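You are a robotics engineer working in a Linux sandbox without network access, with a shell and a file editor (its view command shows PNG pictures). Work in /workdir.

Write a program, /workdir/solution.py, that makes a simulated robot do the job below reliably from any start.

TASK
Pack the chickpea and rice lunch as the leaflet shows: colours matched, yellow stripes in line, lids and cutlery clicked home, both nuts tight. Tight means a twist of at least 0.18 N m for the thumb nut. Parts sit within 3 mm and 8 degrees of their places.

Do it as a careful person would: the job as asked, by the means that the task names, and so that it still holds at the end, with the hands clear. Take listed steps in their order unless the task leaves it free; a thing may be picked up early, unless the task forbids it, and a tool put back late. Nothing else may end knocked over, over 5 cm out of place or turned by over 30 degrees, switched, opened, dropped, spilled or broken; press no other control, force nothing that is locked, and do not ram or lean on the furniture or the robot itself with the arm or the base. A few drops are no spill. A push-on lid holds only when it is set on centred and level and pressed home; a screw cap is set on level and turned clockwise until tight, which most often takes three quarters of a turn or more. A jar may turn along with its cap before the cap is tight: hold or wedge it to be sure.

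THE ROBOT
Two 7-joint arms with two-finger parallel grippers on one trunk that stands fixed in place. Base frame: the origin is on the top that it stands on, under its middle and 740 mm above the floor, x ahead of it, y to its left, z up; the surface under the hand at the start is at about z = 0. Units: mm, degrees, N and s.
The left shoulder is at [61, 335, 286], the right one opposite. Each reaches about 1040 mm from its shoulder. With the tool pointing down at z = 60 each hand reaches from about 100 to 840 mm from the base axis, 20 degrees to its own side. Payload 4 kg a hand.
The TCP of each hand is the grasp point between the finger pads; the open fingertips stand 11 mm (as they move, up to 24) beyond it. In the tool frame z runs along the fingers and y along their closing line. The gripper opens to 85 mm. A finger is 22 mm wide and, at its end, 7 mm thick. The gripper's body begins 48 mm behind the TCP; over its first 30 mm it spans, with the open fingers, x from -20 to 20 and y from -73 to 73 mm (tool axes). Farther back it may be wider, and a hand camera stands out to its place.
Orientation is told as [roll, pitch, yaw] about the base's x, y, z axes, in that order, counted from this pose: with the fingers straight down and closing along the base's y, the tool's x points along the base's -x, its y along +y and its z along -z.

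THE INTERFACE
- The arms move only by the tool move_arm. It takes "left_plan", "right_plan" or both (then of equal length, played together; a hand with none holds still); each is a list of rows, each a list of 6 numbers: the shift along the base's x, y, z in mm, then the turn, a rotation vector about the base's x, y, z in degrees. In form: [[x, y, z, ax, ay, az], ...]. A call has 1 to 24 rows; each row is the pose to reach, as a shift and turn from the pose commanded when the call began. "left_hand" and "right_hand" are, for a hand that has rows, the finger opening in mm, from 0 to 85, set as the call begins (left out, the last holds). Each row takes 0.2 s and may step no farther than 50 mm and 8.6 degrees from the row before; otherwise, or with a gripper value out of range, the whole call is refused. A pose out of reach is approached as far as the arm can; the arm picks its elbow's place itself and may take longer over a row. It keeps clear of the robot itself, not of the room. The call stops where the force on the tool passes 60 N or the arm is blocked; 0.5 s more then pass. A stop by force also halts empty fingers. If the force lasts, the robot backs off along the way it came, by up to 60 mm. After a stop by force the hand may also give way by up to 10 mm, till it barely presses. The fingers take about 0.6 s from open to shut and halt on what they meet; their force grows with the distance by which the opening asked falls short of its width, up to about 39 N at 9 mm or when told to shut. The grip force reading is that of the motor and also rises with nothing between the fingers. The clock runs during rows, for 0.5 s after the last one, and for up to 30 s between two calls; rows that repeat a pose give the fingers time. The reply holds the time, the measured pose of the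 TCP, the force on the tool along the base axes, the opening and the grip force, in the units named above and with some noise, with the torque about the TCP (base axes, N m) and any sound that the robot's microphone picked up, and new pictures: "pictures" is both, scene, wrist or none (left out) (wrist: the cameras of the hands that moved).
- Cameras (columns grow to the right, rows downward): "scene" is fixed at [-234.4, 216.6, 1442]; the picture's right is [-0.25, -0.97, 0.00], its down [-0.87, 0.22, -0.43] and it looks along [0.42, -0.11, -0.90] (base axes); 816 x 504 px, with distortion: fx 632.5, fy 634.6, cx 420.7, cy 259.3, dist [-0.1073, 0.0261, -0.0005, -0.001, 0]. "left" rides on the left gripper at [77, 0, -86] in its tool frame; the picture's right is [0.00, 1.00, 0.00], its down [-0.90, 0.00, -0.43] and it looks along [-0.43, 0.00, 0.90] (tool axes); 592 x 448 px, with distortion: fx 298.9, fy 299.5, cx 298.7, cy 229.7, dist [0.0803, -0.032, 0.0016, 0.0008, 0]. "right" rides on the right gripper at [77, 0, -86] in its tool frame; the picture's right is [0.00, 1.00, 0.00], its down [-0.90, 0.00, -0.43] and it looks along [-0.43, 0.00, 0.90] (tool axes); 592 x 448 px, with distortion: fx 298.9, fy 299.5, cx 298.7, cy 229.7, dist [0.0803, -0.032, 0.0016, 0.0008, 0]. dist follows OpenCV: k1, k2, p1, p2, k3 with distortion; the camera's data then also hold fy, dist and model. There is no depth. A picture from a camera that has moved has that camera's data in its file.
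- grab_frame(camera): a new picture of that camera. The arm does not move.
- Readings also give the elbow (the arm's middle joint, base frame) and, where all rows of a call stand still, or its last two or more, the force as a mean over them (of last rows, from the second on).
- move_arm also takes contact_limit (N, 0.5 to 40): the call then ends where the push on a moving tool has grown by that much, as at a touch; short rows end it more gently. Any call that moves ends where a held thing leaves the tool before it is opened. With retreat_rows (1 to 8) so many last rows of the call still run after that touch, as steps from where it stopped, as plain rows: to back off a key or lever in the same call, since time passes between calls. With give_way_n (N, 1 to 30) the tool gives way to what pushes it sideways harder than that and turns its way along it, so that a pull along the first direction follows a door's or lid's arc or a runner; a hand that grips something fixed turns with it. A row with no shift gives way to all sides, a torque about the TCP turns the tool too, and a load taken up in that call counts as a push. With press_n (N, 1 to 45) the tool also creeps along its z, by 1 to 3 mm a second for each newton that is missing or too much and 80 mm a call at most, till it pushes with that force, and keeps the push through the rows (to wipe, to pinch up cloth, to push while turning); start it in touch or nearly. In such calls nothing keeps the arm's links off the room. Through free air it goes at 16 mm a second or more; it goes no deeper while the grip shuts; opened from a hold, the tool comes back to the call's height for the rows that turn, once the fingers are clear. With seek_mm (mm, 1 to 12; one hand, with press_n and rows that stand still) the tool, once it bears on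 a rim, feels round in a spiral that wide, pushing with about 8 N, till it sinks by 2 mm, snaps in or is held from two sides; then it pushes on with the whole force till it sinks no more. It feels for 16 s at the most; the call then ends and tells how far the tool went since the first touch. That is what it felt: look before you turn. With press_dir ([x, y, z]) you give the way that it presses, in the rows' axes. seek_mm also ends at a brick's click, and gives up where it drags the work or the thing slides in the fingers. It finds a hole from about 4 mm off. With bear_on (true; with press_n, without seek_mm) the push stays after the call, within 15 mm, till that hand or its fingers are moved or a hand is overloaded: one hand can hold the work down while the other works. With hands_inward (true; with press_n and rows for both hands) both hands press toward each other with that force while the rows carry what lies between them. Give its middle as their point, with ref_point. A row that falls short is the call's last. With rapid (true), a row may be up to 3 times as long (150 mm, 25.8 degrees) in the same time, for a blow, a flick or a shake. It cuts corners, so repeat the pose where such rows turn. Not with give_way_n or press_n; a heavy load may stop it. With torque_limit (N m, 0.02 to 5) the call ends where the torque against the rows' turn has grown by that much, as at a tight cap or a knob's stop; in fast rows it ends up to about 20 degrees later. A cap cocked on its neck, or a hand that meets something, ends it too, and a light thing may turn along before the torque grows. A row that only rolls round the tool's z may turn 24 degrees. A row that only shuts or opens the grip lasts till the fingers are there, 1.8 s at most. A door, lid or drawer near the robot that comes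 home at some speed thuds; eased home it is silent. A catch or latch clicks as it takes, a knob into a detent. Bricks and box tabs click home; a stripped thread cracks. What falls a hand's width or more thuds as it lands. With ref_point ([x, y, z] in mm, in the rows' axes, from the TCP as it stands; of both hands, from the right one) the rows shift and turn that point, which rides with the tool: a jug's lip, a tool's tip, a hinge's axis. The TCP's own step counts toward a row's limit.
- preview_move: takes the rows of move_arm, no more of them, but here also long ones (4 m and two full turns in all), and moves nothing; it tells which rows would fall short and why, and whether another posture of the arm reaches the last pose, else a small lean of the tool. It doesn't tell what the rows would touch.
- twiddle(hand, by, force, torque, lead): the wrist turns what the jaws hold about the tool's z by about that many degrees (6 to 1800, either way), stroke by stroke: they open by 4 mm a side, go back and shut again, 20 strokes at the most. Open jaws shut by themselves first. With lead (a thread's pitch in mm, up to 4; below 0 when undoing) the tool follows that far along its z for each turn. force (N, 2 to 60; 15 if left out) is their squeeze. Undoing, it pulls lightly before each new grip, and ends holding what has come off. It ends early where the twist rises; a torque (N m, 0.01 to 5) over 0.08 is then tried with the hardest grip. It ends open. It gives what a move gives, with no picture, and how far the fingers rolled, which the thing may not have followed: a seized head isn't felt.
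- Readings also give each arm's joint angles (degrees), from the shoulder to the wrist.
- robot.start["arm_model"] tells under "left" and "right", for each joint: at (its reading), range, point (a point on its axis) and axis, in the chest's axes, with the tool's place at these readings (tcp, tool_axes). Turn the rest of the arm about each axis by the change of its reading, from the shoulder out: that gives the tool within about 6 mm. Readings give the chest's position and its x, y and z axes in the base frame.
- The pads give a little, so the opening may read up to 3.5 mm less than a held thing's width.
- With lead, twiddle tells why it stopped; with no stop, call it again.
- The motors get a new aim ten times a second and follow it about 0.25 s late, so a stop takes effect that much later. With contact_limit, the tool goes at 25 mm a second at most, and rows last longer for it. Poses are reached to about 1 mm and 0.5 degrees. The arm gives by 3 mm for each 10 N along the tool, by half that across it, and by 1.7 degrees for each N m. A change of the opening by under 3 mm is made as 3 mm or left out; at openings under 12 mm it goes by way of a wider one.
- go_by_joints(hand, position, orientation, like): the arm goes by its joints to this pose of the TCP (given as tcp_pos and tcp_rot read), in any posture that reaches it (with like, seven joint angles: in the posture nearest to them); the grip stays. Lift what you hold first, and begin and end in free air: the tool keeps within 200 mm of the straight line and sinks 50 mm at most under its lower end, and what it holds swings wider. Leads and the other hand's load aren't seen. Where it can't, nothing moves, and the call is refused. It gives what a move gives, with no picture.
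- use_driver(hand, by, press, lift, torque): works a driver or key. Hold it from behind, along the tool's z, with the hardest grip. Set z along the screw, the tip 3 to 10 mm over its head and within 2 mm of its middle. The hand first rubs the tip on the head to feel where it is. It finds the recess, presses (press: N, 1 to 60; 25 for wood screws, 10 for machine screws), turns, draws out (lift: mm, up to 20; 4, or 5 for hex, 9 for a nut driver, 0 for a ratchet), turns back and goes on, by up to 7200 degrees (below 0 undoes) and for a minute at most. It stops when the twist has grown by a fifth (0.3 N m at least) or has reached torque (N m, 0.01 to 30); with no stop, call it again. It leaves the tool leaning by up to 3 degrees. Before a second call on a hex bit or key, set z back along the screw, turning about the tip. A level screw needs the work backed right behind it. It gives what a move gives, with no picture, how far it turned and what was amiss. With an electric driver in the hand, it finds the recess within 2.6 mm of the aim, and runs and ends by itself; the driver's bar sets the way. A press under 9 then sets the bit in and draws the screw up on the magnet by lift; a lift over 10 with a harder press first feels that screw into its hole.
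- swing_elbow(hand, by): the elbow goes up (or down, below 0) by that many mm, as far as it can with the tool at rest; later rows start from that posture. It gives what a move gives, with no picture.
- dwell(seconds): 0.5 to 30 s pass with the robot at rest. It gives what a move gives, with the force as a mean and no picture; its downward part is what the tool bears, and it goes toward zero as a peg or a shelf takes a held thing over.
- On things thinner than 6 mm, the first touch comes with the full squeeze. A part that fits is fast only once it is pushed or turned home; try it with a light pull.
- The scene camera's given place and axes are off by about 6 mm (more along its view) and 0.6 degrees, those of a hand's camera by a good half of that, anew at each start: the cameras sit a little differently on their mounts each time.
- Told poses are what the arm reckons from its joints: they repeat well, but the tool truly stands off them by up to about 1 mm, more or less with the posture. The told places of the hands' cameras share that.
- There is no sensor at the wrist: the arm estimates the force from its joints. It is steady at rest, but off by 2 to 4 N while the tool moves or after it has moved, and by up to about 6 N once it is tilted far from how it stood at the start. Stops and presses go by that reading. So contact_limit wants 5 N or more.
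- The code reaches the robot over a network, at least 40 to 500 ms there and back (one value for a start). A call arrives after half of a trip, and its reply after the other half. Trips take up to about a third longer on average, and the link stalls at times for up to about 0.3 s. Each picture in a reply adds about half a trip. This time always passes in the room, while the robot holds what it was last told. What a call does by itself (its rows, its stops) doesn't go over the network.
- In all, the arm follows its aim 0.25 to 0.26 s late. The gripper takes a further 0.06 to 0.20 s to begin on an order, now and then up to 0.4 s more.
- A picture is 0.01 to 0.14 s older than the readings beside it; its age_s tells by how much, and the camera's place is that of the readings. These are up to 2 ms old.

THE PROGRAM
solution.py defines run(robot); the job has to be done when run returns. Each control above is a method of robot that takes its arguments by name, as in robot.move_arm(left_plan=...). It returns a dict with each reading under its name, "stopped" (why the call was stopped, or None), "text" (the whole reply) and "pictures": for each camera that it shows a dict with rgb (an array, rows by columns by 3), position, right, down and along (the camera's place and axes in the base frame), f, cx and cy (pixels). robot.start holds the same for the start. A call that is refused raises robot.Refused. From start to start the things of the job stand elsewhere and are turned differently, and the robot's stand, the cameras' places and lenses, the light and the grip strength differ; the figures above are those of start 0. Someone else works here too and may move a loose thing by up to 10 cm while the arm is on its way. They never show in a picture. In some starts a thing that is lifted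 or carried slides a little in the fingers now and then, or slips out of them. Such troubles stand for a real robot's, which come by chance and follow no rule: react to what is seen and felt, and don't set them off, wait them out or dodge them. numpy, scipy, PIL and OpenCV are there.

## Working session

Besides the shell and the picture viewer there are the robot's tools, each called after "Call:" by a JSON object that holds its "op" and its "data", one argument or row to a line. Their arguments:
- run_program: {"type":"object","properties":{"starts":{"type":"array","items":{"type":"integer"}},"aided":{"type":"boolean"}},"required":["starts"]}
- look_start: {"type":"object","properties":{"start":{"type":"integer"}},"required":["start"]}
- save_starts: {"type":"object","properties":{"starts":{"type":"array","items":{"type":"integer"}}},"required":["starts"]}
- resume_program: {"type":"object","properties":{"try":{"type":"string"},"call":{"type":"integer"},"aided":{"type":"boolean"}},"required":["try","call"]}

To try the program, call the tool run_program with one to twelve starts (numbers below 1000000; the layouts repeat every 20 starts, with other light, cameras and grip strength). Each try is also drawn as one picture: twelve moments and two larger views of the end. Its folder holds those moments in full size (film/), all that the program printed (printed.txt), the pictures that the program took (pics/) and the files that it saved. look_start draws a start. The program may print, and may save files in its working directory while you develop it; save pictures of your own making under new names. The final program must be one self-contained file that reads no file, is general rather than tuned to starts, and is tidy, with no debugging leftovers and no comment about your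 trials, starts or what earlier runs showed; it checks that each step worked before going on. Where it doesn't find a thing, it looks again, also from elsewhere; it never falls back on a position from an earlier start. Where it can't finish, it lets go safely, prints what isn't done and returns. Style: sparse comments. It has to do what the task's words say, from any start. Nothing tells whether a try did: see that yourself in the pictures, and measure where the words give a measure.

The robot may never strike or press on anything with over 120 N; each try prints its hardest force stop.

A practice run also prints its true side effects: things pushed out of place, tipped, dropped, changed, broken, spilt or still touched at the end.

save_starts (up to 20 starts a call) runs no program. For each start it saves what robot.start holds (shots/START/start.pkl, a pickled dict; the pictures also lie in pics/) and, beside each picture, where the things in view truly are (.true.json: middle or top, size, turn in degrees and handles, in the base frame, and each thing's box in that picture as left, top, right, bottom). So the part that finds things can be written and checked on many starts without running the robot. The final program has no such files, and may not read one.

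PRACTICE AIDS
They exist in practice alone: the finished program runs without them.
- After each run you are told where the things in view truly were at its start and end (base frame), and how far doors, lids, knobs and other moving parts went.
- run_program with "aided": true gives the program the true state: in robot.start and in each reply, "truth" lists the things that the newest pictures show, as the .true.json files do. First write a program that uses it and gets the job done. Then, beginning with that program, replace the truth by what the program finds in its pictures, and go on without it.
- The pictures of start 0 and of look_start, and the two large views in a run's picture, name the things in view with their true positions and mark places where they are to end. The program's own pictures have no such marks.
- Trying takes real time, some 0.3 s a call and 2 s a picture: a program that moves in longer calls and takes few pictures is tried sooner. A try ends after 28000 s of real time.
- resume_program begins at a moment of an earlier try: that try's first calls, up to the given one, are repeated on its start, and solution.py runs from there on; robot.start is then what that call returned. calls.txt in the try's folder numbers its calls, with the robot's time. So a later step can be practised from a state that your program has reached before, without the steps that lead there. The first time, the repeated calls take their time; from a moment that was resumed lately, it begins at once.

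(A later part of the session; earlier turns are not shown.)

```bash
cd /workdir && cat src/job.py
```

```text
# ---------------------------------------------------------------- the job

STEPS = (('tub',), ('lid',), ('shallow',), ('pot',), ('cap',), ('cover',), ('nut',), CUTLERY)
SNAPS = ('lid', 'cap', *CUTLERY)
FIXED, FIRM, SLIDING = [0.01] * 6, (2, 0.5, 0.05, 0.05, 0.05, 1), (3, 0.5, 3, 0.05, 4, 1)
TIGHT = 0.35
REGRIP = 8.0
HOPS = [(0, 0)] + [(r * np.cos(a), r * np.sin(a)) for r, count in ((1.2, 6), (2.4, 10))
                   for a in np.arange(count) * 2 * np.pi / count]
Choice = namedtuple('Choice', 'cost part hand grip skew seat', defaults=[None] * 4)


class Packer(Looker):
    def __init__(self, robot):
        super().__init__(robot)
        self.failures, self.shifted, self.knocks = [], [], 0
        self.unheard, self.doubts = [], []
        self.rod_views = []
        self.set_aside, self.missed = False, None

    # ---- choosing grips and places

    def cost(self, hand, part, pose, opening):
        """How bad it is to have the hand there; infinite where it would touch or has failed twice."""
        failed = sum(ramp(max(distance(pose, at), angle(pose, at)), 30, 10)
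                     for h, p, at in self.failures if h is hand and p is part)
        least = min(self.room(raised(pose, up), opening, part) for up in (0, 25, 50))
        if least < 1.5 or failed > 1.9 or self.room(pose, GRIPS[part.kind][0], part) < 0:
            return np.inf
        return 2 * ramp(least, 6, 1.5) + 0.3 * ramp(least, 20, 6) + 1.5 * failed

    def setting(self, hand, part, hold, known=None):
        """The cheapest seat for a part that is held like this."""
        known = {} if known is None else known
        best = (np.inf, None)
        for seat in self.seats(part):
            pose = seat.pose @ inv(hold)
            key = (hand.side, *np.round(pose[:3, :3].ravel(), 2), *np.round(pose[:2, 3]))
            if key not in known:
                known[key] = hand.strain(pose) + 0.5 * hand.strain(raised(pose, 90))
                if part.kind == 'nut' and tilt_of(pose @ DOWN) > 3:
                    known[key] = np.inf
                if known[key] < np.inf:
                    known[key] += self.cost(hand, part, pose, GRIPS[part.kind][0] + 6)
            best = min(best, (known[key] + angle(pose, hand.aim) / 1500 * (hand.load is part), seat), key=lambda b: b[0])
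        return best

    def choose(self, part, hands):
        """The cheapest hand and grip, with the seat that they reach, if any. A skew grip reaches none."""
        width, offers = GRIPS[part.kind][0], []
        ways = [np.eye(4), *skews(part)], grips(part)
        if part.tipped:
            ways = [np.eye(4)], chain(tipping_grips(part), square_grips(part, self.deep) if self.over_box(part) else ())
        for hand, skew, (cost, grip) in product(hands, *ways):
            pose = part.pose @ skew @ grip
            cost += hand.strain(pose) + 0.5 * (hand.strain(raised(pose, 60)) == np.inf) + 0.2 * (hand is not self.busy)
            offers.append((cost + (REGRIP + tilt_of(skew) / 8) * (tilt_of(skew) > 1), hand, grip, skew))
        best, known = Choice(np.inf, part), {}
        for cost, hand, grip, skew in sorted(offers, key=lambda offer: offer[0]):
            if cost >= best.cost:
                break
            lift = max(0, 1.5 - self.headroom(part.pose @ skew @ grip, width))
            grip, seat = raised(grip, min(lift, 2)), None
            cost += lift / 3 + self.cost(hand, part, part.pose @ skew @ grip, width + 12)
            if cost < best.cost and tilt_of(skew) < 1 and not part.tipped:
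                extra, seat = self.setting(hand, part, inv(grip), known)
                cost += min(extra, REGRIP)
            if cost < best.cost:
                best = Choice(cost, part, hand, grip, skew, seat)
        return best

    def clearing(self, hand):
        """A free spot on the mat where the load can be put down and taken anew, or else the place it came from."""
        part, chart = hand.load, self.ground.chart
        free = self.ground.mat.copy()
        for other in self.parts:
            at = other.last if other.pose is None else other.pose
            if other is not part and at is not None:
                free &= ~chart.footprint(other, at, LEEWAY * (self.box_moved and other in self.packed))
        space = CELL * cv2.distanceTransform(np.uint8(free), cv2.DIST_L2, 5)
        points = np.vstack([part.skin[::4] * share for share in (1, 0.6, 0.2)])
        onward = [min((h.ease(seat.pose) for seat in self.seats(part)), default=0) for h in self.hands]
        offers = []
        for x, y, yaw in product(range(230, 560, 25), range(-300, 600, 25), range(0, 360, 30)):
            place = shift(x, y, MAT) @ turn(z=yaw)
            room, pose = space[chart.cells(apply(place, points))].min(), place @ inv(hand.hold)
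            if room > 10:
                again = min(h.ease(pose) + cost for h, cost in zip(self.hands, onward))
                failed = sum(ramp(distance(pose, at), 250, 0) for h, p, at in self.failures if h is hand and p is part)
                offers.append((hand.strain(pose) + min(again, REGRIP) + 2 * ramp(room, 70, 10) + failed
                               + distance(place, self.deep.pose) / 500 + distance(pose, hand.aim) / 1000, place))
        places = (place for cost, place in sorted(offers, key=lambda offer: offer[0])
                  if cost + self.cost(hand, part, place @ inv(hand.hold), GRIPS[part.kind][0] + 12) < np.inf)
        best = next(places, part.last)
        return next((place for place in chain([best], places) if not part.tipped or self.can_right(part, place)), best)

    def can_right(self, part, place):
        """Whether a hand could easily turn the overturned part towards upright from this place."""
        poses = [place @ grip for cost, grip in tipping_grips(part) if cost < 0.5]
        return any(hand.strain(pose) < 2 and self.cost(hand, part, pose, GRIPS[part.kind][0] + 12) < 1
                   for hand, pose in product(self.hands, poses))

    @contextmanager
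    def attempt(self, hand, part, pose):
        """Counts any trouble against this pose of the hand."""
        try:
            yield
        except Trouble:
            self.failures.append((hand, part, pose))
            raise

    # ---- taking

    def fetch(self, parts):
        """Goes for the easiest of the parts; tells whether a hand can get at any."""
        cost, part, hand, grip, skew, seat = min((self.choose(p, self.hands) for p in parts), key=lambda c: c.cost)
        if cost == np.inf:
            return False
        note('=====', part.name, cost, hand.side, grip, tilt_of(skew), seat is not None)
        with self.attempt(hand, part, part.pose @ skew @ grip):
            self.rod_views = []
            if seat and part.colour == 'teal':
                over = tool(*self.deep.pose[:2, 3], ROD_TOP, yaw_of(seat.pose @ grip))
                self.rod_views = [self.travel(hand, self.viewpoint(hand, over, 110, -15), 85, look=True)]
            self.inspect(hand, part, skew @ grip)
        choice = self.choose(part, [hand])
        if choice.hand:
            with self.attempt(hand, part, part.pose @ choice.skew @ choice.grip):
                self.grasp(hand, part, choice.grip, choice.skew)
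        return True

    def make_room(self, part):
        """Takes a neighbour away from a part that no hand can get at, or drags the part out, or looks anew."""
        self.failures, skin = [], apply(part.pose, part.skin)
        near = [p for p in self.standing(part)
                if p not in self.packed + self.shifted and p.solids[0].clearance(p.pose, skin).min() < 45]
        note('make room', part.name, [p.name for p in near])
        if near and not self.over_box(part) and self.fetch(near):
            self.set_aside = True
            self.shifted.append(self.busy.load)
        elif part in self.searches and self.shifted.count(part) < 6 and not self.choose(part, self.hands).hand:
            self.shifted.append(part)
            self.drag(part)
        else:
            part.lose(part.pose)

    def drag(self, part):
        """Draws a part towards free room, with the shut fingertips on top of it."""
        def over(yaw):
            return tool(*apply(raised(part.pose, fingertip(0)), (0, 0, part.height)), yaw)

        hand, yaw = min(product(self.hands, range(0, 360, 30)),
                        key=lambda o: o[0].strain(over(o[1])) + 8 * ramp(self.room(over(o[1]), 0, part), 8, 0))
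        self.inspect(hand, part, inv(part.pose) @ over(yaw))
        pose = over(yaw)
        if hand.strain(pose) == np.inf or self.room(pose, 0, part) < 1.5 or self.choose(part, self.hands).hand:
            return
        rim = apply(part.pose, part.skin[part.skin[:, 2] > part.height / 2])
        walls = self.fixtures + [(p.solids[0], p.pose) for p in self.standing(part)]
        way = max((shift(*20 * out) for out in FACETS),
                  key=lambda way: min(solid.clearance(at, apply(way, rim)).min() for solid, at in walls))
        note('drag', part.name, part.pose, way, hand.side, pose, self.room(pose, 0, part))
        self.travel(hand, raised(pose, 110), 0)
        if hand.feel(raised(pose, -15), 6) and distance(hand.pose, pose) < 13:
            hand.feel(raised(way @ hand.aim, -3), 14)
        note('dragged', hand.pose, hand.read('force'))
        part.lose(part.pose)
        hand.go(raised(hand.aim, 60), step=15)

    def inspect(self, hand, part, grip):
        """Measures the part from two near views on the way down to it."""
        if part.tipped or self.over_box(part):
            grip = inv(part.pose) @ raised(tool(*apply(part.pose, (0, 0, part.height)), yaw_of(part.pose @ grip)), 15)
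        views = [self.travel(hand, self.viewpoint(hand, part.pose @ grip, 110, 45), 85, look=True)]
        obstacles = self.obstacles(part, part.pose)
        part.pose, support = fit(part, views, part.pose, (8, 8, 1, 1, 1, 8), (8, 4, 2), obstacles)
        if support > 0.3:
            views.append(self.travel(hand, self.viewpoint(hand, part.pose @ grip, 60, -10), look=True))
            part.pose, support = self.measure(part, views, obstacles)
        if support > 0.3 and part in self.searches and part.kind in LIES and sum(flipped(part, v) for v in views) > 0:
            part.flip()
            note('FLIP', part.name, part.lie[:3, 2])
            part.pose, support = self.measure(part, views, obstacles)
        if support < 0.45:
            part.lose(part.pose)
            raise Trouble(f'the {part.name} is not where it was')

    def grasp(self, hand, part, grip, skew):
        width, pose = GRIPS[part.kind][0], part.pose @ skew @ grip
        opening = width + (14 if self.room(pose, width + 14, part) > 3 else 9)
        self.travel(hand, raised(pose, 60), opening)
        hand.way(hand.from_polar(np.r_[450, -25 * hand.sign, 200, hand.polar(pose)[3], 0, 0, 0]), lambda at: at[2, 3] > 150)
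        if not hand.reaches([hand.aim, pose]):
            raise Trouble(f'the {hand.side} arm cannot get down to the {part.name}')
        hand.go(raised(pose, 25))
        # A low part that the last grip missed is taken with the fingertips down on the ground.
        lowest = raised(pose, -5 * (part is self.missed and part.height < 15))
        stopped = hand.play(paced([hand.aim, lowest], 6) + [lowest], look=True, contact_limit=8)
        if stopped and hand.pose[2, 3] > pose[2, 3] + 5.5:
            note('met', pose, hand.pose, hand.read('force'), hand.view() and '')
            part.lose(part.pose)
            raise Trouble(f'the fingers met something at the {part.name}')
        seen, support = fit(part, [hand.view()], part.pose, (2, 2, 0.05, 0.05, 0.05, 2), (5, 3, 1.5),
                            self.obstacles(part, pose))
        note('before', inv(part.pose) @ seen, support, bool(stopped), distance(hand.pose, pose))
        if not part.tipped and (support < 0.3 and tilt_of(skew) < 1 or distance(seen, part.pose) > 4):
            part.lose(part.pose)
            raise Trouble(f'the {part.name} is not between the fingers')
        hand.play([raised(hand.aim, 1.5 if stopped else 0)] * 3, 0, look=True)
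        note('grip', part.name, hand.read('finger_gap'), hand.read('grip_force'), hand.read('force'))
        narrowest = max(width / 2, width - (9 if part.tipped and part.kind == 'tub' else 4))
        if not narrowest < hand.read('finger_gap') < width + 4 + tilt_of(skew) / 6:
            hand.play([hand.aim] * 2, opening)
            part.lose(part.pose)
            self.missed = part
            raise Trouble(f'the grip missed the {part.name}')
        off = inv(hand.pose) @ part.pose @ skew @ grip
        hand.load, hand.hold = part, twist(off[:3, 3] * (1, 0, 1), rotvec(off) * (0, 1, 0)) @ inv(grip)
        part.lose(part.pose)
        hand.hold = hand.fit_load(hand.view(), FIRM, (3, 1.5, 1))[0]
        note('held', (hand.hold @ grip)[:3, 3])
        askew = hand.read('finger_gap') > width + 1.2 or tilt_of(part.last if part.kind == 'nut' else skew) > 1
        self.set_aside, self.missed = askew or part.tipped or part is self.missed, None
        if hand.feel(raised(hand.aim, 25), 18, 4):
            self.release(hand)
            raise Trouble(f'the {part.name} is caught')
        if part.tipped:
            hand.hold = hand.hold @ part.lie
            hand.hold = hand.hold @ inv(part.lay(righted(part.lie, grip)).lie)

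    def check_hold(self, hand, view):
        """Follows a load that has slid in the fingers; tells whether it is still held well enough."""
        _, still = hand.fit_load(view, FIXED, (1,))
        firm, support = hand.fit_load(view, FIRM, (2, 1, 1))
        free, best = max((hand.fit_load(view, SLIDING, (4, 2, 1, 1), sunk) for sunk in (0, -3, 3, 7)), key=lambda f: f[1])
        note('hold', still, firm[:3, 3] - hand.hold[:3, 3], support, free[:3, 3] - hand.hold[:3, 3], angle(free, hand.hold), best)
        slid = still < 0.5 * best or still < 0.15
        if slid or hand.load.period and best > support + 0.12:
            hand.hold = free
        elif support > still + 0.08:
            hand.hold = firm
        view.load = [(solid, view.tool @ hand.hold) for solid in hand.load.solids]
        self.set_aside |= slid
        return not self.set_aside

    # ---- setting

    def release(self, hand):
        part, hand.load = hand.load, None
        part.pose = hand.pose @ hand.hold
        hand.play([hand.aim] * 2, GRIPS[part.kind][0] + 7)
        hand.go(raised(hand.aim, 30), step=15)

    def put_down(self, hand):
        part = hand.load
        pose = self.clearing(hand) @ inv(hand.hold)
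        note('put down', part.name, pose)
        with self.attempt(hand, part, pose):
            self.travel(hand, raised(pose, 60))
            hand.go(raised(pose, 15), step=20)
            hand.feel(raised(pose, -12), 6)
        self.release(hand)
        part.pose = levelled(part.pose, MAT)

    def set_back(self, hand):
        hand.feel(raised(hand.aim, -5 - (hand.pose @ hand.hold)[2, 3]), 6, 4)
        self.release(hand)

    def outlook(self, hand, seat):
        """A pose over the seat from which the camera sees it past the load."""
        view, offers = copy.copy(hand.seen), []
        for x, y in ((0, 0), (-35, 0), (-60, 0), (15, 30), (15, -30), (15, 70), (15, -70)):
            with suppress(Trouble):
                view.tool = self.viewpoint(hand, seat.pose @ inv(hand.hold) @ shift(x, y), seat.entry + 20)
                view.load = [(solid, view.tool @ hand.hold) for solid in hand.load.solids]
                near = apply(seat.host.pose, seat.guide.skin)
                near = near[np.linalg.norm(near - seat.pose[:3, 3], axis=1) < hand.load.radius + 30]
                merit = np.sqrt(np.mean(view.within(view.project(near)) & ~view.hidden(near, ())))
                merit += np.sqrt(shown(view, self.deep, self.deep.pose, ())) - np.hypot(x, y) / 400
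                offers.append((merit, view.tool))
        if not offers:
            raise Trouble('there is no room over the box')
        return max(offers, key=lambda offer: offer[0])[1]

    def deliver(self, hand):
        part = hand.load
        seat = self.setting(hand, part, hand.hold)[1]
        if seat is None or self.box_moved or self.set_aside:
            return self.put_down(hand)
        with self.attempt(hand, part, seat.pose @ inv(hand.hold)):
            views = [self.travel(hand, self.outlook(hand, seat), look=True)]
            if not self.check_hold(hand, views[0]) or self.setting(hand, part, hand.hold)[1] is None:
                return self.put_down(hand)
            self.box_moved = not self.measure_box(views)
            if self.box_moved:
                raise Trouble('the box is not where it was')
            views.append(self.travel(hand, raised(seat.pose, seat.entry + 8) @ inv(hand.hold), look=True))
            if not self.check_hold(hand, views[1]):
                return self.put_down(hand)
            self.measure_box(views)
            self.measure_seat(self.rod_views + views, seat)
            self.lower(hand, seat)
        if part.kind == 'nut':
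            return self.run_down(hand, seat)
        home = part.kind not in SNAPS or self.press(hand)
        self.release(hand)
        self.check_seat(hand, part, seat)
        if not home:
            self.unheard.append(part)
            if self.unheard.count(part) < 3:
                self.packed.remove(part)
                raise Trouble(f'the {part.name} did not click home')
            self.doubts.append(f'the {part.name} was not heard to click home')

    def lower(self, hand, seat):
        """Lets the load down into its seat, and feels round for the way in where it stands on an edge."""
        kind = hand.load.kind
        rest = {'lid': 4.5, 'cap': 4.5, 'fork': 6, 'spoon': 6, 'nut': 8}.get(kind, 3)

        def height():
            return (inv(seat.pose) @ hand.pose @ hand.hold)[2, 3]

        for x, y in HOPS:
            goal = shift(x, y) @ seat.pose @ inv(hand.hold)
            above = raised(goal, seat.entry + 2.5)
            hand.follow([hand.aim, raised(hand.aim, max(0, above[2, 3] - hand.aim[2, 3])), above], step=8)
            if not hand.feel(raised(goal, max(seat.entry - 5, 0)), 6, 1) and seat.entry > 20:
                hand.feel(raised(goal, 5), 8, 4)
            note('  hop', x, y, inv(seat.pose) @ hand.pose @ hand.hold, hand.read('force'))
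            if height() < seat.entry - 2.5 and not hand.heard:
                hand.feel(raised(goal, -8), 7, 1.5)
                note('  down', inv(seat.pose) @ hand.pose @ hand.hold, hand.read('force'))
            if height() < rest or hand.heard:
                return
        self.set_aside = True
        hand.go(raised(hand.aim, seat.entry + 10 - height()), step=8)
        raise Trouble(f'the {hand.load.name} does not go into its place')

    def press(self, hand):
        """Presses the load home, harder each time; tells whether it was heard to snap."""
        for force in (14, 24, 34):
            if hand.heard:
                break
            hand.feel(raised(hand.aim, -force - 6), force)
            note('  press', force, hand.pose @ hand.hold, hand.heard)
        return hand.heard

    def check_seat(self, hand, part, seat):
        """Counts the part as packed once a picture shows it in its place."""
        part.pose = seat.pose
        over = tool(*seat.pose[:3, 3], yaw_of(hand.aim))
        for up, back in ((100, 0), (140, 40)):
            view = self.travel(hand, self.viewpoint(hand, over, up, back), 85, look=True)
            self.packed.append(part)
            self.measure_box([view])
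            self.packed.pop()
            pose, support = fit(part, [view], seat.pose, SEATED, (3, 1.5, 1), self.obstacles(part, seat.pose))
            note('RESULT', part.name, inv(seat.pose) @ pose, support)
            if support > 0.4 and distance(pose, seat.pose) < 3:
                part.pose = pose
                self.packed.append(part)
                return
        part.lose(seat.pose)
        raise Trouble(f'the {part.name} is not seen in its place')

    # ---- the nuts

    def upright(self, hand, nut, roll):
        """The hand over a rod, with its fingertips just above the cover's ear."""
        x, y = nut.pose[:2, 3]
        z = MAT + DEEP + SHALLOW + EAR + 5 + fingertip(GRIPS['nut'][0])
        return tool(x, y, z, hand.polar(tool(x, y, z, 0))[1] + roll)

    def roll_to(self, hand, nut, roll):
        hand.roll(hand.wound() - roll)
        hand.go(self.upright(hand, nut, roll), step=5)

    def run_down(self, hand, seat):
        """Spins a nut most of the way down. Tightened alone, it would lever the cover off the other rod."""
        nut, width = hand.load, GRIPS['nut'][0]
        hand.load, nut.pose = None, shift(*(hand.pose @ hand.hold)[:2, 3], seat.pose[2, 3] + 2)
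        left = 4.5 * 360
        for _ in range(12):
            start = hand.wound()
            hand.roll(np.clip(start - 75, 5, left), torque_limit=0.5)
            left -= start - hand.wound()
            note('    turned', left, hand.read('force'), hand.read('moment'), hand.pose, hand.read('joint angles'))
            hand.play([hand.aim], width + 9)
            if left < 20:
                break
            self.roll_to(hand, nut, 285)
            hand.play([hand.aim], 0)
            if abs(hand.read('finger_gap') - width) > 3.5:
                hand.play([hand.aim], width + 14)
                hand.go(raised(hand.aim, 40), step=15)
                nut.lose(nut.pose)
                raise Trouble('the nut has come off its rod')
        self.packed.append(nut)
        hand.go(raised(hand.aim, 40), width + 12, step=15)

    def tighten(self, nut):
        """Twists a nut tight; tells how far the fingers rolled until then."""
        width = GRIPS['nut'][0]
        if self.box_moved:
            self.find_box()
        hand = min(self.hands, key=lambda h: h.ease(nut.pose) + 0.3 * (h is not self.busy))
        view = self.travel(hand, self.viewpoint(hand, self.upright(hand, nut, 240), 55, 10), 85, look=True)
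        self.box_moved = not self.measure_box([view])
        ear = self.deep.pose @ shift(np.sign(apply(inv(self.deep.pose), nut.pose[:3, 3])[0]) * ROD)
        guess = shift(*ear[:2, 3], nut.pose[2, 3])
        nut.pose, support = fit(nut, [view], guess, (0.7, 0.7, 3, 0.01, 0.01, 0.01), (4, 2, 1))
        note('nut', guess, nut.pose, support)
        if self.box_moved or support < 0.35:
            nut.pose = guess
            raise Trouble('the nut is not seen on its rod')
        pose = self.upright(hand, nut, 240)
        hand.go(raised(pose, 25), width + 14)
        stopped, turned = hand.play(paced([hand.aim, pose], 6), contact_limit=8), 0.0
        while not stopped and turned < 8 * 360:
            self.roll_to(hand, nut, 240)
            hand.take(self.robot.twiddle(hand=hand.side, by=180, torque=TIGHT, lead=1.0), moved=True)
            stopped, turned = hand.reply['stopped'], turned + max(hand.reply['fingers rolled'], 1)
            note('  twiddle', hand.reply['fingers rolled'], hand.reply['strokes'], stopped, hand.pose, hand.wound(), hand.read('joint angles'), hand.read('moment'))
        hand.play([hand.aim], width + 14)
        hand.go(raised(hand.aim, 40), step=15)
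        if 'torque asked' not in (stopped or ''):
            raise Trouble('the nut did not get tight')
        return turned

    def tighten_both(self):
        """Tightens the nuts in turn until one is found still tight after the other."""
        nuts, tight = self.packed[:-3:-1], 0
        for k in range(8):
            try:
                turned = self.tighten(nuts[k % 2])
                note('===== tighten', turned)
                tight += 1
                if tight > 2 and turned < 60:
                    return
            except (Trouble, self.robot.Refused) as trouble:
                self.report(trouble)
                tight = 0
        if tight < 2:
            self.doubts.append('the nuts are not both tight')

    # ---- the steps

    def report(self, trouble):
        note('TROUBLE', trouble)
        self.knocks += isinstance(trouble, Blocked)
        if self.knocks > 3 or self.vain_searches > 5:
            raise trouble
        print(f'{trouble}; trying again')

    def install(self, parts):
        """Packs one of these parts. One that has come to lie in or on the box goes first."""
        for _ in range(40):
            try:
                if self.busy.load:
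                    self.deliver(self.busy)
                elif self.box_moved:
                    self.find_box()
                elif lost := [p for p in (parts if self.vain_searches else self.loose()) if p.pose is None]:
                    self.locate(lost[0])
                elif not self.fetch(due := [p for p in parts if self.over_box(p)] or parts):
                    self.make_room(due[0])
            except (Trouble, self.robot.Refused) as trouble:
                self.report(trouble)
            if self.packed[-1] in parts:
                return
        raise Trouble(f'the {parts[0].name} could not be packed')

    def pack(self):
        self.take_stock()
        for kinds in STEPS:
            while parts := [p for p in self.loose() if p.kind in kinds]:
                self.install(parts)
            if kinds == ('nut',):
                self.tighten_both()

    def finish(self):
        """Puts down what is still held and takes the hand away."""
        hand = self.busy
        for way in (self.put_down, self.set_back, self.release):
            if hand and hand.load:
                with suppress(Trouble, self.robot.Refused):
                    way(hand)
        if hand:
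            with suppress(Trouble, self.robot.Refused):
                self.travel(hand, hand.park)


def run(robot):
    packer = Packer(robot)
    try:
        packer.pack()
    except Exception as trouble:
        print(f'Giving up: {trouble}.')
    packer.finish()
    undone = [f'the {part.name} is not packed' for part in packer.loose()] + packer.doubts
    print('Not done: ' + '; '.join(undone) + '.' if undone else 'The lunch is packed.')
```

```bash
cd /workdir && cat src/look.py src/plan.py
```

```text
# ---------------------------------------------------------------- getting about and looking

SURVEY = {'left': [(330, 580), (540, 450), (300, 350), (300, 120), (540, 200)],
          'right': [(300, -260), (540, -180), (520, 50), (300, -40)]}
SEATED = (0.8, 0.8, 0.01, 0.01, 0.01, 0.7)


class Looker(Scene):
    """Keeps the scene true to the pictures. One hand works at a time; the other is parked."""

    def __init__(self, robot):
        super().__init__()
        self.robot = robot
        self.hands = [Hand(robot, 'left'), Hand(robot, 'right')]
        self.busy = None
        self.surveys, self.searches, self.vain_searches = 0, [], 0

    def travel(self, hand, goal, opening=None, look=False):
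        """Goes to the goal over everything that stands in the way."""
        if self.busy not in (None, hand):
            self.travel(self.busy, self.busy.park)
        self.busy = hand
        if np.abs(hand.read('joint angles')[2:5:2]).max() > 120 and not hand.load:
            hand.unwind()
        if abs(hand.wound() - 180) > 172:
            hand.roll(hand.wound() - np.clip(hand.wound(), 40, 320))
        hand.raise_elbow()
        wary = distance(hand.aim, goal) > (90 if hand.load else 150)
        path = hand.way(goal, lambda pose: self.passes(hand, pose, wary))
        if opening and len(path) > 2 and self.room(hand.aim, opening) < 3:
            hand.follow(path[:2])
            path = path[1:]
        return hand.follow(path, opening, look)

    def viewpoint(self, hand, pose, up, back=0.0):
        """The nearest pose above the given one that is within reach and clear of things."""
        polar = hand.polar(raised(pose, up) @ shift(x=-back))
        polar[3] = np.clip(polar[3], 20, 340)
        changes = sorted(((out, rise) for out in (0, -30, 30, -60, 60, -90) for rise in range(0, 200, 12)),
                         key=lambda c: 2 * abs(c[0]) + c[1])
        for out, rise in changes:
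            pose = hand.from_polar(polar + (out, 0, rise, 0, 0, 0, 0))
            if hand.berth(pose) > APART + 16 and self.passes(hand, pose):
                return pose
        raise Trouble('there is no room to look from')

    def look_round(self, hand, pose, stations):
        """Views of a spot from several rolls of the hand and heights."""
        bearing = hand.polar(levelled(pose) @ DOWN)[1]
        return [self.travel(hand, self.viewpoint(hand, tool(*pose[:2, 3], 0, bearing + roll), height), 85, look=True)
                for roll, height in stations]

    def nearest(self, pose):
        """The hand that looks at the spot most easily."""
        return min(self.hands,
                   key=lambda h: abs(np.hypot(*(pose[:2, 3] - h.shoulder[:2])) - 440) + 120 * (h is not self.busy))

    def survey(self):
        """Views of the whole table, each time from other places."""
        dx, dy, swing = ((0, 0, 0), (-45, 60, 30), (30, -60, -30))[self.surveys % 3]
        self.surveys += 1
        stations = [(hand, hand.polar(tool(x + dx, y + dy, 330, (90 + swing) * hand.sign)))
                    for hand in self.hands for x, y in SURVEY[hand.side]]
        return [self.travel(hand, hand.from_polar(polar), 85, look=True) for hand, polar in stations]

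    def take_stock(self):
        for hand in self.hands[::-1]:
            hand.unwind()
            hand.follow(hand.route(hand.park, lambda pose: self.passes(hand, pose)), 85)
        views = self.survey()
        for hand in self.hands:
            hand.mat = balance([view for view in views if view.mount is hand.mount])
        self.ground = Ground(Chart(views))
        self.fixtures += self.ground.backdrop
        while any(p.pose is None for p in self.parts) and self.surveys < 3:
            views += self.survey()
            self.gather(Chart(views))
        for hand, part in ((self.hands[1], self.cover), (self.hands[0], self.deep)):
            if not any(self.calibrate(hand, part) for _ in range(3)):
                raise Trouble(f'the {hand.side} camera gave no clear views of the {part.name}')
        self.review(views, [p for p in self.standing() if p not in (self.deep, self.cover)])
        self.gather(Chart(views))

    def gather(self, chart, far=False):
        """Searches for the missing parts on the table, the big ones first."""
        for group in (self.parts[:3], self.parts[3:], self.parts):
            search(chart, [p for p in group if p.pose is None], self.standing(), far | self.ground.behind)

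    def review(self, views, parts):
        """Measures those of the parts that the views show, and forgets those that are gone."""
        for part in parts:
            obstacles = self.obstacles(part, part.pose)
            best = best_views(views, part, part.pose, obstacles)
            if shown(best[0], part, part.pose, obstacles) > 0.7:
                pose, support = fit(part, best, part.pose, FLAT if part.colour == 'teal' else FREE, (3, 1.5), obstacles)
                part.pose = pose
                if support < 0.3:
                    note('gone', part.name, pose, support)
                    part.lose(pose)

    def calibrate(self, hand, part):
        """Finds how the camera truly sits on the hand, from views of a part all round."""
        if part.pose is None:
            self.locate(part)
        views = self.look_round(hand, part.pose, ((320, 196), (230, 136), (140, 196), (50, 136)))
        guess, obstacles = levelled(part.pose, MAT), self.obstacles(part, part.pose)

        def pose(x):
            hand.mount[:] = x[6:]
            return guess @ twist(x[:3], x[3:6])

        x, support, _ = align(lambda x: [Sighting(v, part, pose(x), obstacles) for v in views],
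                              lambda x: [inv(inv(pose(x)) @ v.pose) for v in views],
                              (8, 8, 0.01, 0.02, 0.02, 3, 4, 4, 4, 0.5, 0.5, 0.5), (8, 5, 3, 1.5, 1, 1))
        part.pose = pose(x)
        note('mount', hand.side, x, support, part.pose)
        if support < 0.5:
            hand.mount[:] = 0
            part.lose(guess)
        return support >= 0.5

    def locate(self, part):
        """Looks for a part round the place where it was last, then in and on the box, then all over the table."""
        views = []
        self.searches.append(part)
        if part.last is not None and self.searches.count(part) % 3:
            views = self.look_round(self.nearest(part.last), part.last, ((110, 270), (250, 270)))
            self.pick_out(part, views, 280)
        if part.pose is None:
            self.pick_out(part, views + self.survey(), np.inf)
        note('located', part.name, part.lie[:3, 2], part.pose)
        self.vain_searches = (self.vain_searches + 1) * (part.pose is None)
        if part.pose is None:
            raise Trouble(f'the {part.name} is nowhere to be seen')

    def pick_out(self, part, views, reach):
        """Searches the views within reach of where the part was last: the table first, then the box."""
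        chart = Chart(views)
        far = part.last is not None and np.hypot(chart.x - part.last[0, 3], chart.y - part.last[1, 3]) > reach
        self.review(views, [p for p in self.loose() if p.pose is not None])
        self.gather(chart, far)
        if part.pose is None and part.last is not None and self.deep.pose is not None:
            self.search_box(part, chart, far)

    def search_box(self, part, chart, far):
        tier = max((p for p in self.packed if p.colour == 'teal'), key=lambda p: p.pose[2, 3])
        levels = {round(p.pose[2, 3] + (FLOOR if p.kind in ('deep', 'shallow') else p.height))
                  for p in self.packed if p.pose[2, 3] >= tier.pose[2, 3] and p.kind != 'nut'}
        levels |= {round(seat.pose[2, 3]) for seat in self.seats(part)}
        taken = far | ~chart.footprint(self.deep, self.deep.pose, 25)
        for twin in (p for p in self.packed if p.name == part.name):
            taken |= chart.footprint(twin, twin.pose, 14)
        search(chart, [part], self.packed, taken, levels)
        if part.pose is None and part.kind == 'tub':
            # It may have one end up on the tier's wall.
            obstacles = [(p.solids[0], p.pose) for p in self.packed]
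            offers = spot(chart, part.lay(np.eye(4)), obstacles, taken, [MAT + (FLOOR + DEEP) / 2], (35, -35))
            part.pose = max(offers, key=lambda offer: offer[0], default=[None])[-1]

    def measure(self, part, views, obstacles):
        """The pose of a loose part. Away from the mat's edge it takes good evidence to think it leaning."""
        def best(guesses, spread):
            return max((fit(part, views, guess, spread, (6, 3, 1.5, 1), obstacles) for guess in guesses), key=lambda f: f[1])

        on_mat = self.ground.mat[self.ground.chart.footprint(part, part.pose, 8)].all()
        flat = best([levelled(part.pose, z) @ turn(z=yaw) for z in ((MAT,) if on_mat else (MAT, 0))
                     for yaw in ((0, 180) if part.kind in CUTLERY else (0,))], FLAT)
        rolled = [levelled(flat[0], MAT / 2) @ turn(x=roll) for roll in (-30, 30) if part.kind in CUTLERY and not on_mat]
        free = best([part.pose, flat[0], *rolled], FREE)
        note('measure', part.name, *free, *flat, on_mat)
        return flat if flat[1] > free[1] - (0.15 if on_mat else 0.02) else free

    def move_box(self, pose):
        change = pose @ inv(self.deep.pose)
        for part in self.packed:
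            part.pose = change @ part.pose

    def measure_box(self, views):
        """Fits everything that is packed so far as one body; tells whether it is still there."""
        near = [(p.solids[0], p.pose) for p in self.loose() if p.pose is not None and distance(p.pose, self.deep.pose) < 250]
        pose, support = fit(Assembly(self.packed), views, levelled(self.deep.pose, MAT), (3, 3, 0.01, 0.01, 0.01, 2),
                            (4, 2, 1), near)
        note('box', pose, inv(self.deep.pose) @ pose, support)
        if support > 0.3:
            self.move_box(pose)
        return support > 0.3

    def measure_seat(self, views, seat):
        """Fits just the shape that guides the load into its seat."""
        others = [(s, p.pose) for p in self.packed if p is not seat.guide for s in p.solids if s.colour != 'steel']
        pose, support = fit(seat.guide, views, seat.host.pose, SEATED, (2, 1, 1), others)
        note('guide', seat.guide.name, inv(seat.host.pose) @ pose, support)
        if support > 0.4:
            seat.host.pose = pose

    def find_box(self):
        """Looks for the box after it has been moved, from other sides if need be."""
        hand, box, views = self.nearest(self.deep.pose), Assembly(self.packed), []
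        stack = copy.copy(self.deep)
        stack.height = sum(part.height for part in self.packed if part.colour == 'teal')
        stack.looks = {'black'}.union(*((part.colour, *part.looks) for part in self.packed))
        for rolls in ((110, 250), (180, 40, 320)):
            views += self.look_round(hand, self.deep.pose, [(roll, 330) for roll in rolls])
            guesses = [guess @ turn(z=180 * (guess[:3, 0] @ self.deep.pose[:3, 0] < 0))
                       for _, guess in Chart(views).candidates(stack, np.zeros_like(self.ground.behind))]
            pose, support = max((fit(box, views, guess, FLAT, (10, 6, 3, 1.5)) for guess in [self.deep.pose] + guesses),
                                key=lambda result: result[1])
            note('find box', pose, support)
            if support > 0.4:
                self.move_box(levelled(pose, MAT))
                self.box_moved = False
                return
        raise Trouble('the box is nowhere to be seen')
# ---------------------------------------------------------------- grips and free room

# kind: width between the pads, height of the fingertips, spots (x, y), headings of the hand
GRIPS = {'tub': (52.0, 27.0, [(0, y) for y in (0, 10, -10, 21, -21)], (90, -90)),
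         'lid': (57.3, 2.0, [(0, y) for y in (0, 10, -10, 21, -21)], (90, -90)),
         'shallow': (2.8, 20.0, [(x, y) for x in (0, 20, -20) for y in (56.8, -56.8)], (0, 180)),
         'cover': (12.2, 20.0, [(0, 0)], (0, 180)),
         'pot': (38.0, 12.0, [(0, 0)], range(0, 360, 15)),
         'cap': (43.6, 2.0, [(0, 0)], range(0, 360, 15)),
         'nut': (26.9, 3.0, [(0, 0)], range(0, 360, 15)),
         **dict.fromkeys(CUTLERY, (14.2, 1.8, [(x, 0) for x in (-23, 0, -46, 10, -54)], (0, 180)))}
SIDE_LEANS = {'tub': (8, 15), 'lid': (6,), **dict.fromkeys(CUTLERY, (8, 15))}
MARGIN, LEEWAY = 18.0, 110.0


def grips(part):
    """Poses of the tool in the part's frame, each with its cost. A leaning hand takes low parts with its lower corner."""
    width, height, spots, headings = GRIPS[part.kind]
    for pitch in (0, 10, -10, 20, -20, 30, -30, 40, -40):
        lean = pitch * (height < 10)
        lift, back = 5 * np.sin(np.radians(abs(lean))), shift(6 * np.sign(lean), 0, -fingertip(width))
        for x, y in spots:
            off = np.hypot(x - spots[0][0], abs(y) - abs(spots[0][1]))
            for yaw in headings:
                yield abs(pitch) / 10 + off / 20, tool(x, y, height + lift, yaw, pitch) @ back


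def tipping_grips(part):
    """Grips on an overturned part. From a strong lean the hand can swing it a quarter turn and still put it down."""
    far = part.skin.max(0)[::2]
    for yaw, lean in ((0, 60), (0, 55), (0, 50), (180, 40), (180, 35), (180, 30), *product((0, 180), (0, 12, 24))):
        back = np.array([np.sin(np.radians(lean)), np.cos(np.radians(lean))])
        x, z = np.max([(0, far[1] / 2) - 8 * back, (2 - far[0], 2) + 11 * back[::-1], far - 26], 0)
        grip = tool(x, 0, z, yaw, -lean if yaw else lean) @ shift(z=-fingertip(GRIPS[part.kind][0]))
        for heading in TURNS[min(part.period, 180)]:
            pose = turn(z=heading) @ grip
            yield 5 if righted(part.lie, pose) is part.lie else abs(abs(lean - 45) - 10) / 12, pose


def square_grips(part, box):
    """Upright grips, square to the walls, on an overturned part in a narrow gap of the box."""
    x, y, z = apply(part.pose, (0, 0, part.height / 2))
    z += max(-3, part.height / 2 - 26) + fingertip(GRIPS[part.kind][0])
    for yaw, along in product(range(0, 360, 90), range(-10, 11)):
        grip = inv(part.pose) @ tool(x, y, z, yaw_of(box.pose) + yaw) @ shift(along)
        if abs(grip[1, 1]) > 0.9:
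            yield 5.5 + abs(along) / 20, grip


def righted(lie, grip):
    """The lie after that quarter turn, if the grip allows one towards upright."""
    axis = np.cross((0, 0, 1), grip[:3, 2])
    if np.linalg.norm(axis) < 0.45 or grip[:2, 2] @ lie[:2, 2] > 0.3:
        return lie
    lie = twist(degrees=90 * axis / np.linalg.norm(axis)) @ lie
    return np.eye(4) if tilt_of(lie) < 45 else turn(z=-np.degrees(np.arctan2(lie[1, 2], lie[0, 2]))) @ lie


def skews(part):
    """Turns of a grip in the part's frame: towards upright where the part leans, or to the side of either finger."""
    _, height, spots, headings = GRIPS[part.kind]
    pivot, axis = shift(*spots[0], height + 4), np.cross((0, 0, 1), part.pose[2, :3])
    turns = [by * axis / np.linalg.norm(axis) for by in {min(tilt_of(part.pose), most) for most in (12, 25)} if by > 5]
    turns += [sign * by * turn(z=headings[0])[:3, 0] for by in SIDE_LEANS.get(part.kind, ()) for sign in (1, -1)]
    return [pivot @ twist(degrees=by) @ inv(pivot) for by in turns]


@lru_cache(None)
def hand_skin(gap):
    return np.vstack([solid.skin(12) for solid in gripper(gap)])


class Seat:
    """A place on a packed part. The entry is the height over it at which a load first meets the guide."""

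    def __init__(self, host, at, entry, guide=None):
        self.host, self.at, self.entry, self.guide = host, at, entry, guide or host

    @property
    def pose(self):
        return self.host.pose @ self.at


class Scene:
    """Where everything is thought to be."""

    def __init__(self):
        self.parts = kit()
        self.deep, self.shallow, self.cover = self.parts[:3]
        self.rods = Part('rods', 'steel')
        self.ground = None
        # The robot's shoulders, and the room beside them, into which no camera has looked.
        self.fixtures = [(solid, shift(y=side * y)) for side in (1, -1) for solid, y in
                         ((Solid(oval(104), 0, 345, at=shift(60)), 332), (block(-400, 105, -300, 300, 0, 600), 945))]
        self.packed = [self.deep]
        self.box_moved = False

    def seats(self, part):
        """The places that the leaflet allows for the part."""
        kind, colour = part.kind, part.colour
        if kind == 'tub':
            bases = [(self.deep, shift(FRAMES[colour], 0, FLOOR), 6)]
        elif kind == 'pot':
            bases = [(self.shallow, shift(*RINGS[colour], FLOOR), 6)]
        elif kind in ('lid', 'cap'):
            bases = [(p, shift(z=p.height - 8), 8) for p in self.parts if p.colour == colour and p.kind in ('tub', 'pot')]
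        elif kind in CUTLERY:
            bases = [(self.cover, shift(0, CLIPS[colour], PLATE), 8.5)]
        else:
            z = {'shallow': DEEP, 'cover': DEEP + SHALLOW, 'nut': DEEP + SHALLOW + EAR}[kind]
            spots = [shift(x, 0, z) for x in ((-ROD, ROD) if kind == 'nut' else (0,))]
            bases = [(self.deep, at, ROD_TOP - z, self.rods) for at in spots
                     if not any(p.kind == kind and distance(p.pose, self.deep.pose @ at) < 50 for p in self.packed)]
        return [Seat(host, at @ turn(z=yaw), *rest) for host, at, *rest in bases if host in self.packed
                for yaw in TURNS[part.period]]

    def loose(self):
        return [p for p in self.parts if p not in self.packed]

    def over_box(self, part):
        return (np.abs(apply(inv(self.deep.pose), part.pose[:3, 3])[:2]) < (93, 58)).all()

    def standing(self, but=None):
        return [p for p in self.parts if p.pose is not None and p is not but]

    def obstacles(self, but=None, near=None, reach=200.0):
        return [(s, p.pose) for p in self.standing(but) if near is None or distance(p.pose, near) < reach + p.radius
                for s in p.solids if s.radius > 12]

    def room(self, pose, gap, but=None):
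        """The hand's least distance from the things and the fixtures, and its body's from the mat."""
        skin = hand_skin(round(gap))
        least = min(50.0, apply(pose, skin[skin[:, 2] < -10])[:, 2].min() - MAT)
        points = [apply(p.pose, p.skin) for p in self.standing(but) if distance(p.pose, pose) < 260 + p.radius]
        if points:
            points = apply(inv(pose), np.vstack(points))
            for solid in gripper(round(gap)):
                near = points[np.linalg.norm(points - solid.middle, axis=1) < solid.radius + least]
                least = min(least, solid.clearance(np.eye(4), near).min(initial=least))
        for solid, at in self.fixtures:
            least = min(least, solid.clearance(at, apply(pose, skin)).min())
        return least

    def headroom(self, pose, gap):
        """The hand's height over the mat or the table."""
        points = apply(pose, hand_skin(round(gap)))
        return (points[:, 2] - self.ground.level(points)).min()

    def passes(self, hand, pose, wary=False):
        """Whether the hand and its load keep above the things and off the fixtures; if wary, above a moved box too."""
        if self.ground is None:
            return pose[2, 3] > 320
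        points = apply(pose, hand_skin(round(GRIPS[hand.load.kind][0] if hand.load else 85))[::3])
        if hand.load:
            points = np.vstack([points, apply(pose @ hand.hold, hand.load.skin[::3])])
        off_table = (points[:, 1] < TABLE[2]) | (points[:, 1] > TABLE[3])
        if (points[:, 2] < np.where(off_table, 330, 62)).any():
            return False
        for part in self.standing(hand.load):
            low = points[points[:, 2] < part.pose[2, 3] + part.skin[:, 2].max() + MARGIN]
            local = apply(inv(part.pose), low)[:, :2]
            margin = MARGIN + LEEWAY * (part in self.packed and (wary or self.box_moved))
            if (np.abs(local) < np.abs(part.skin[:, :2]).max(0) + margin).all(1).any():
                return False
        return all(s.clearance(at, points).min() > 10 for s, at in self.fixtures)
```

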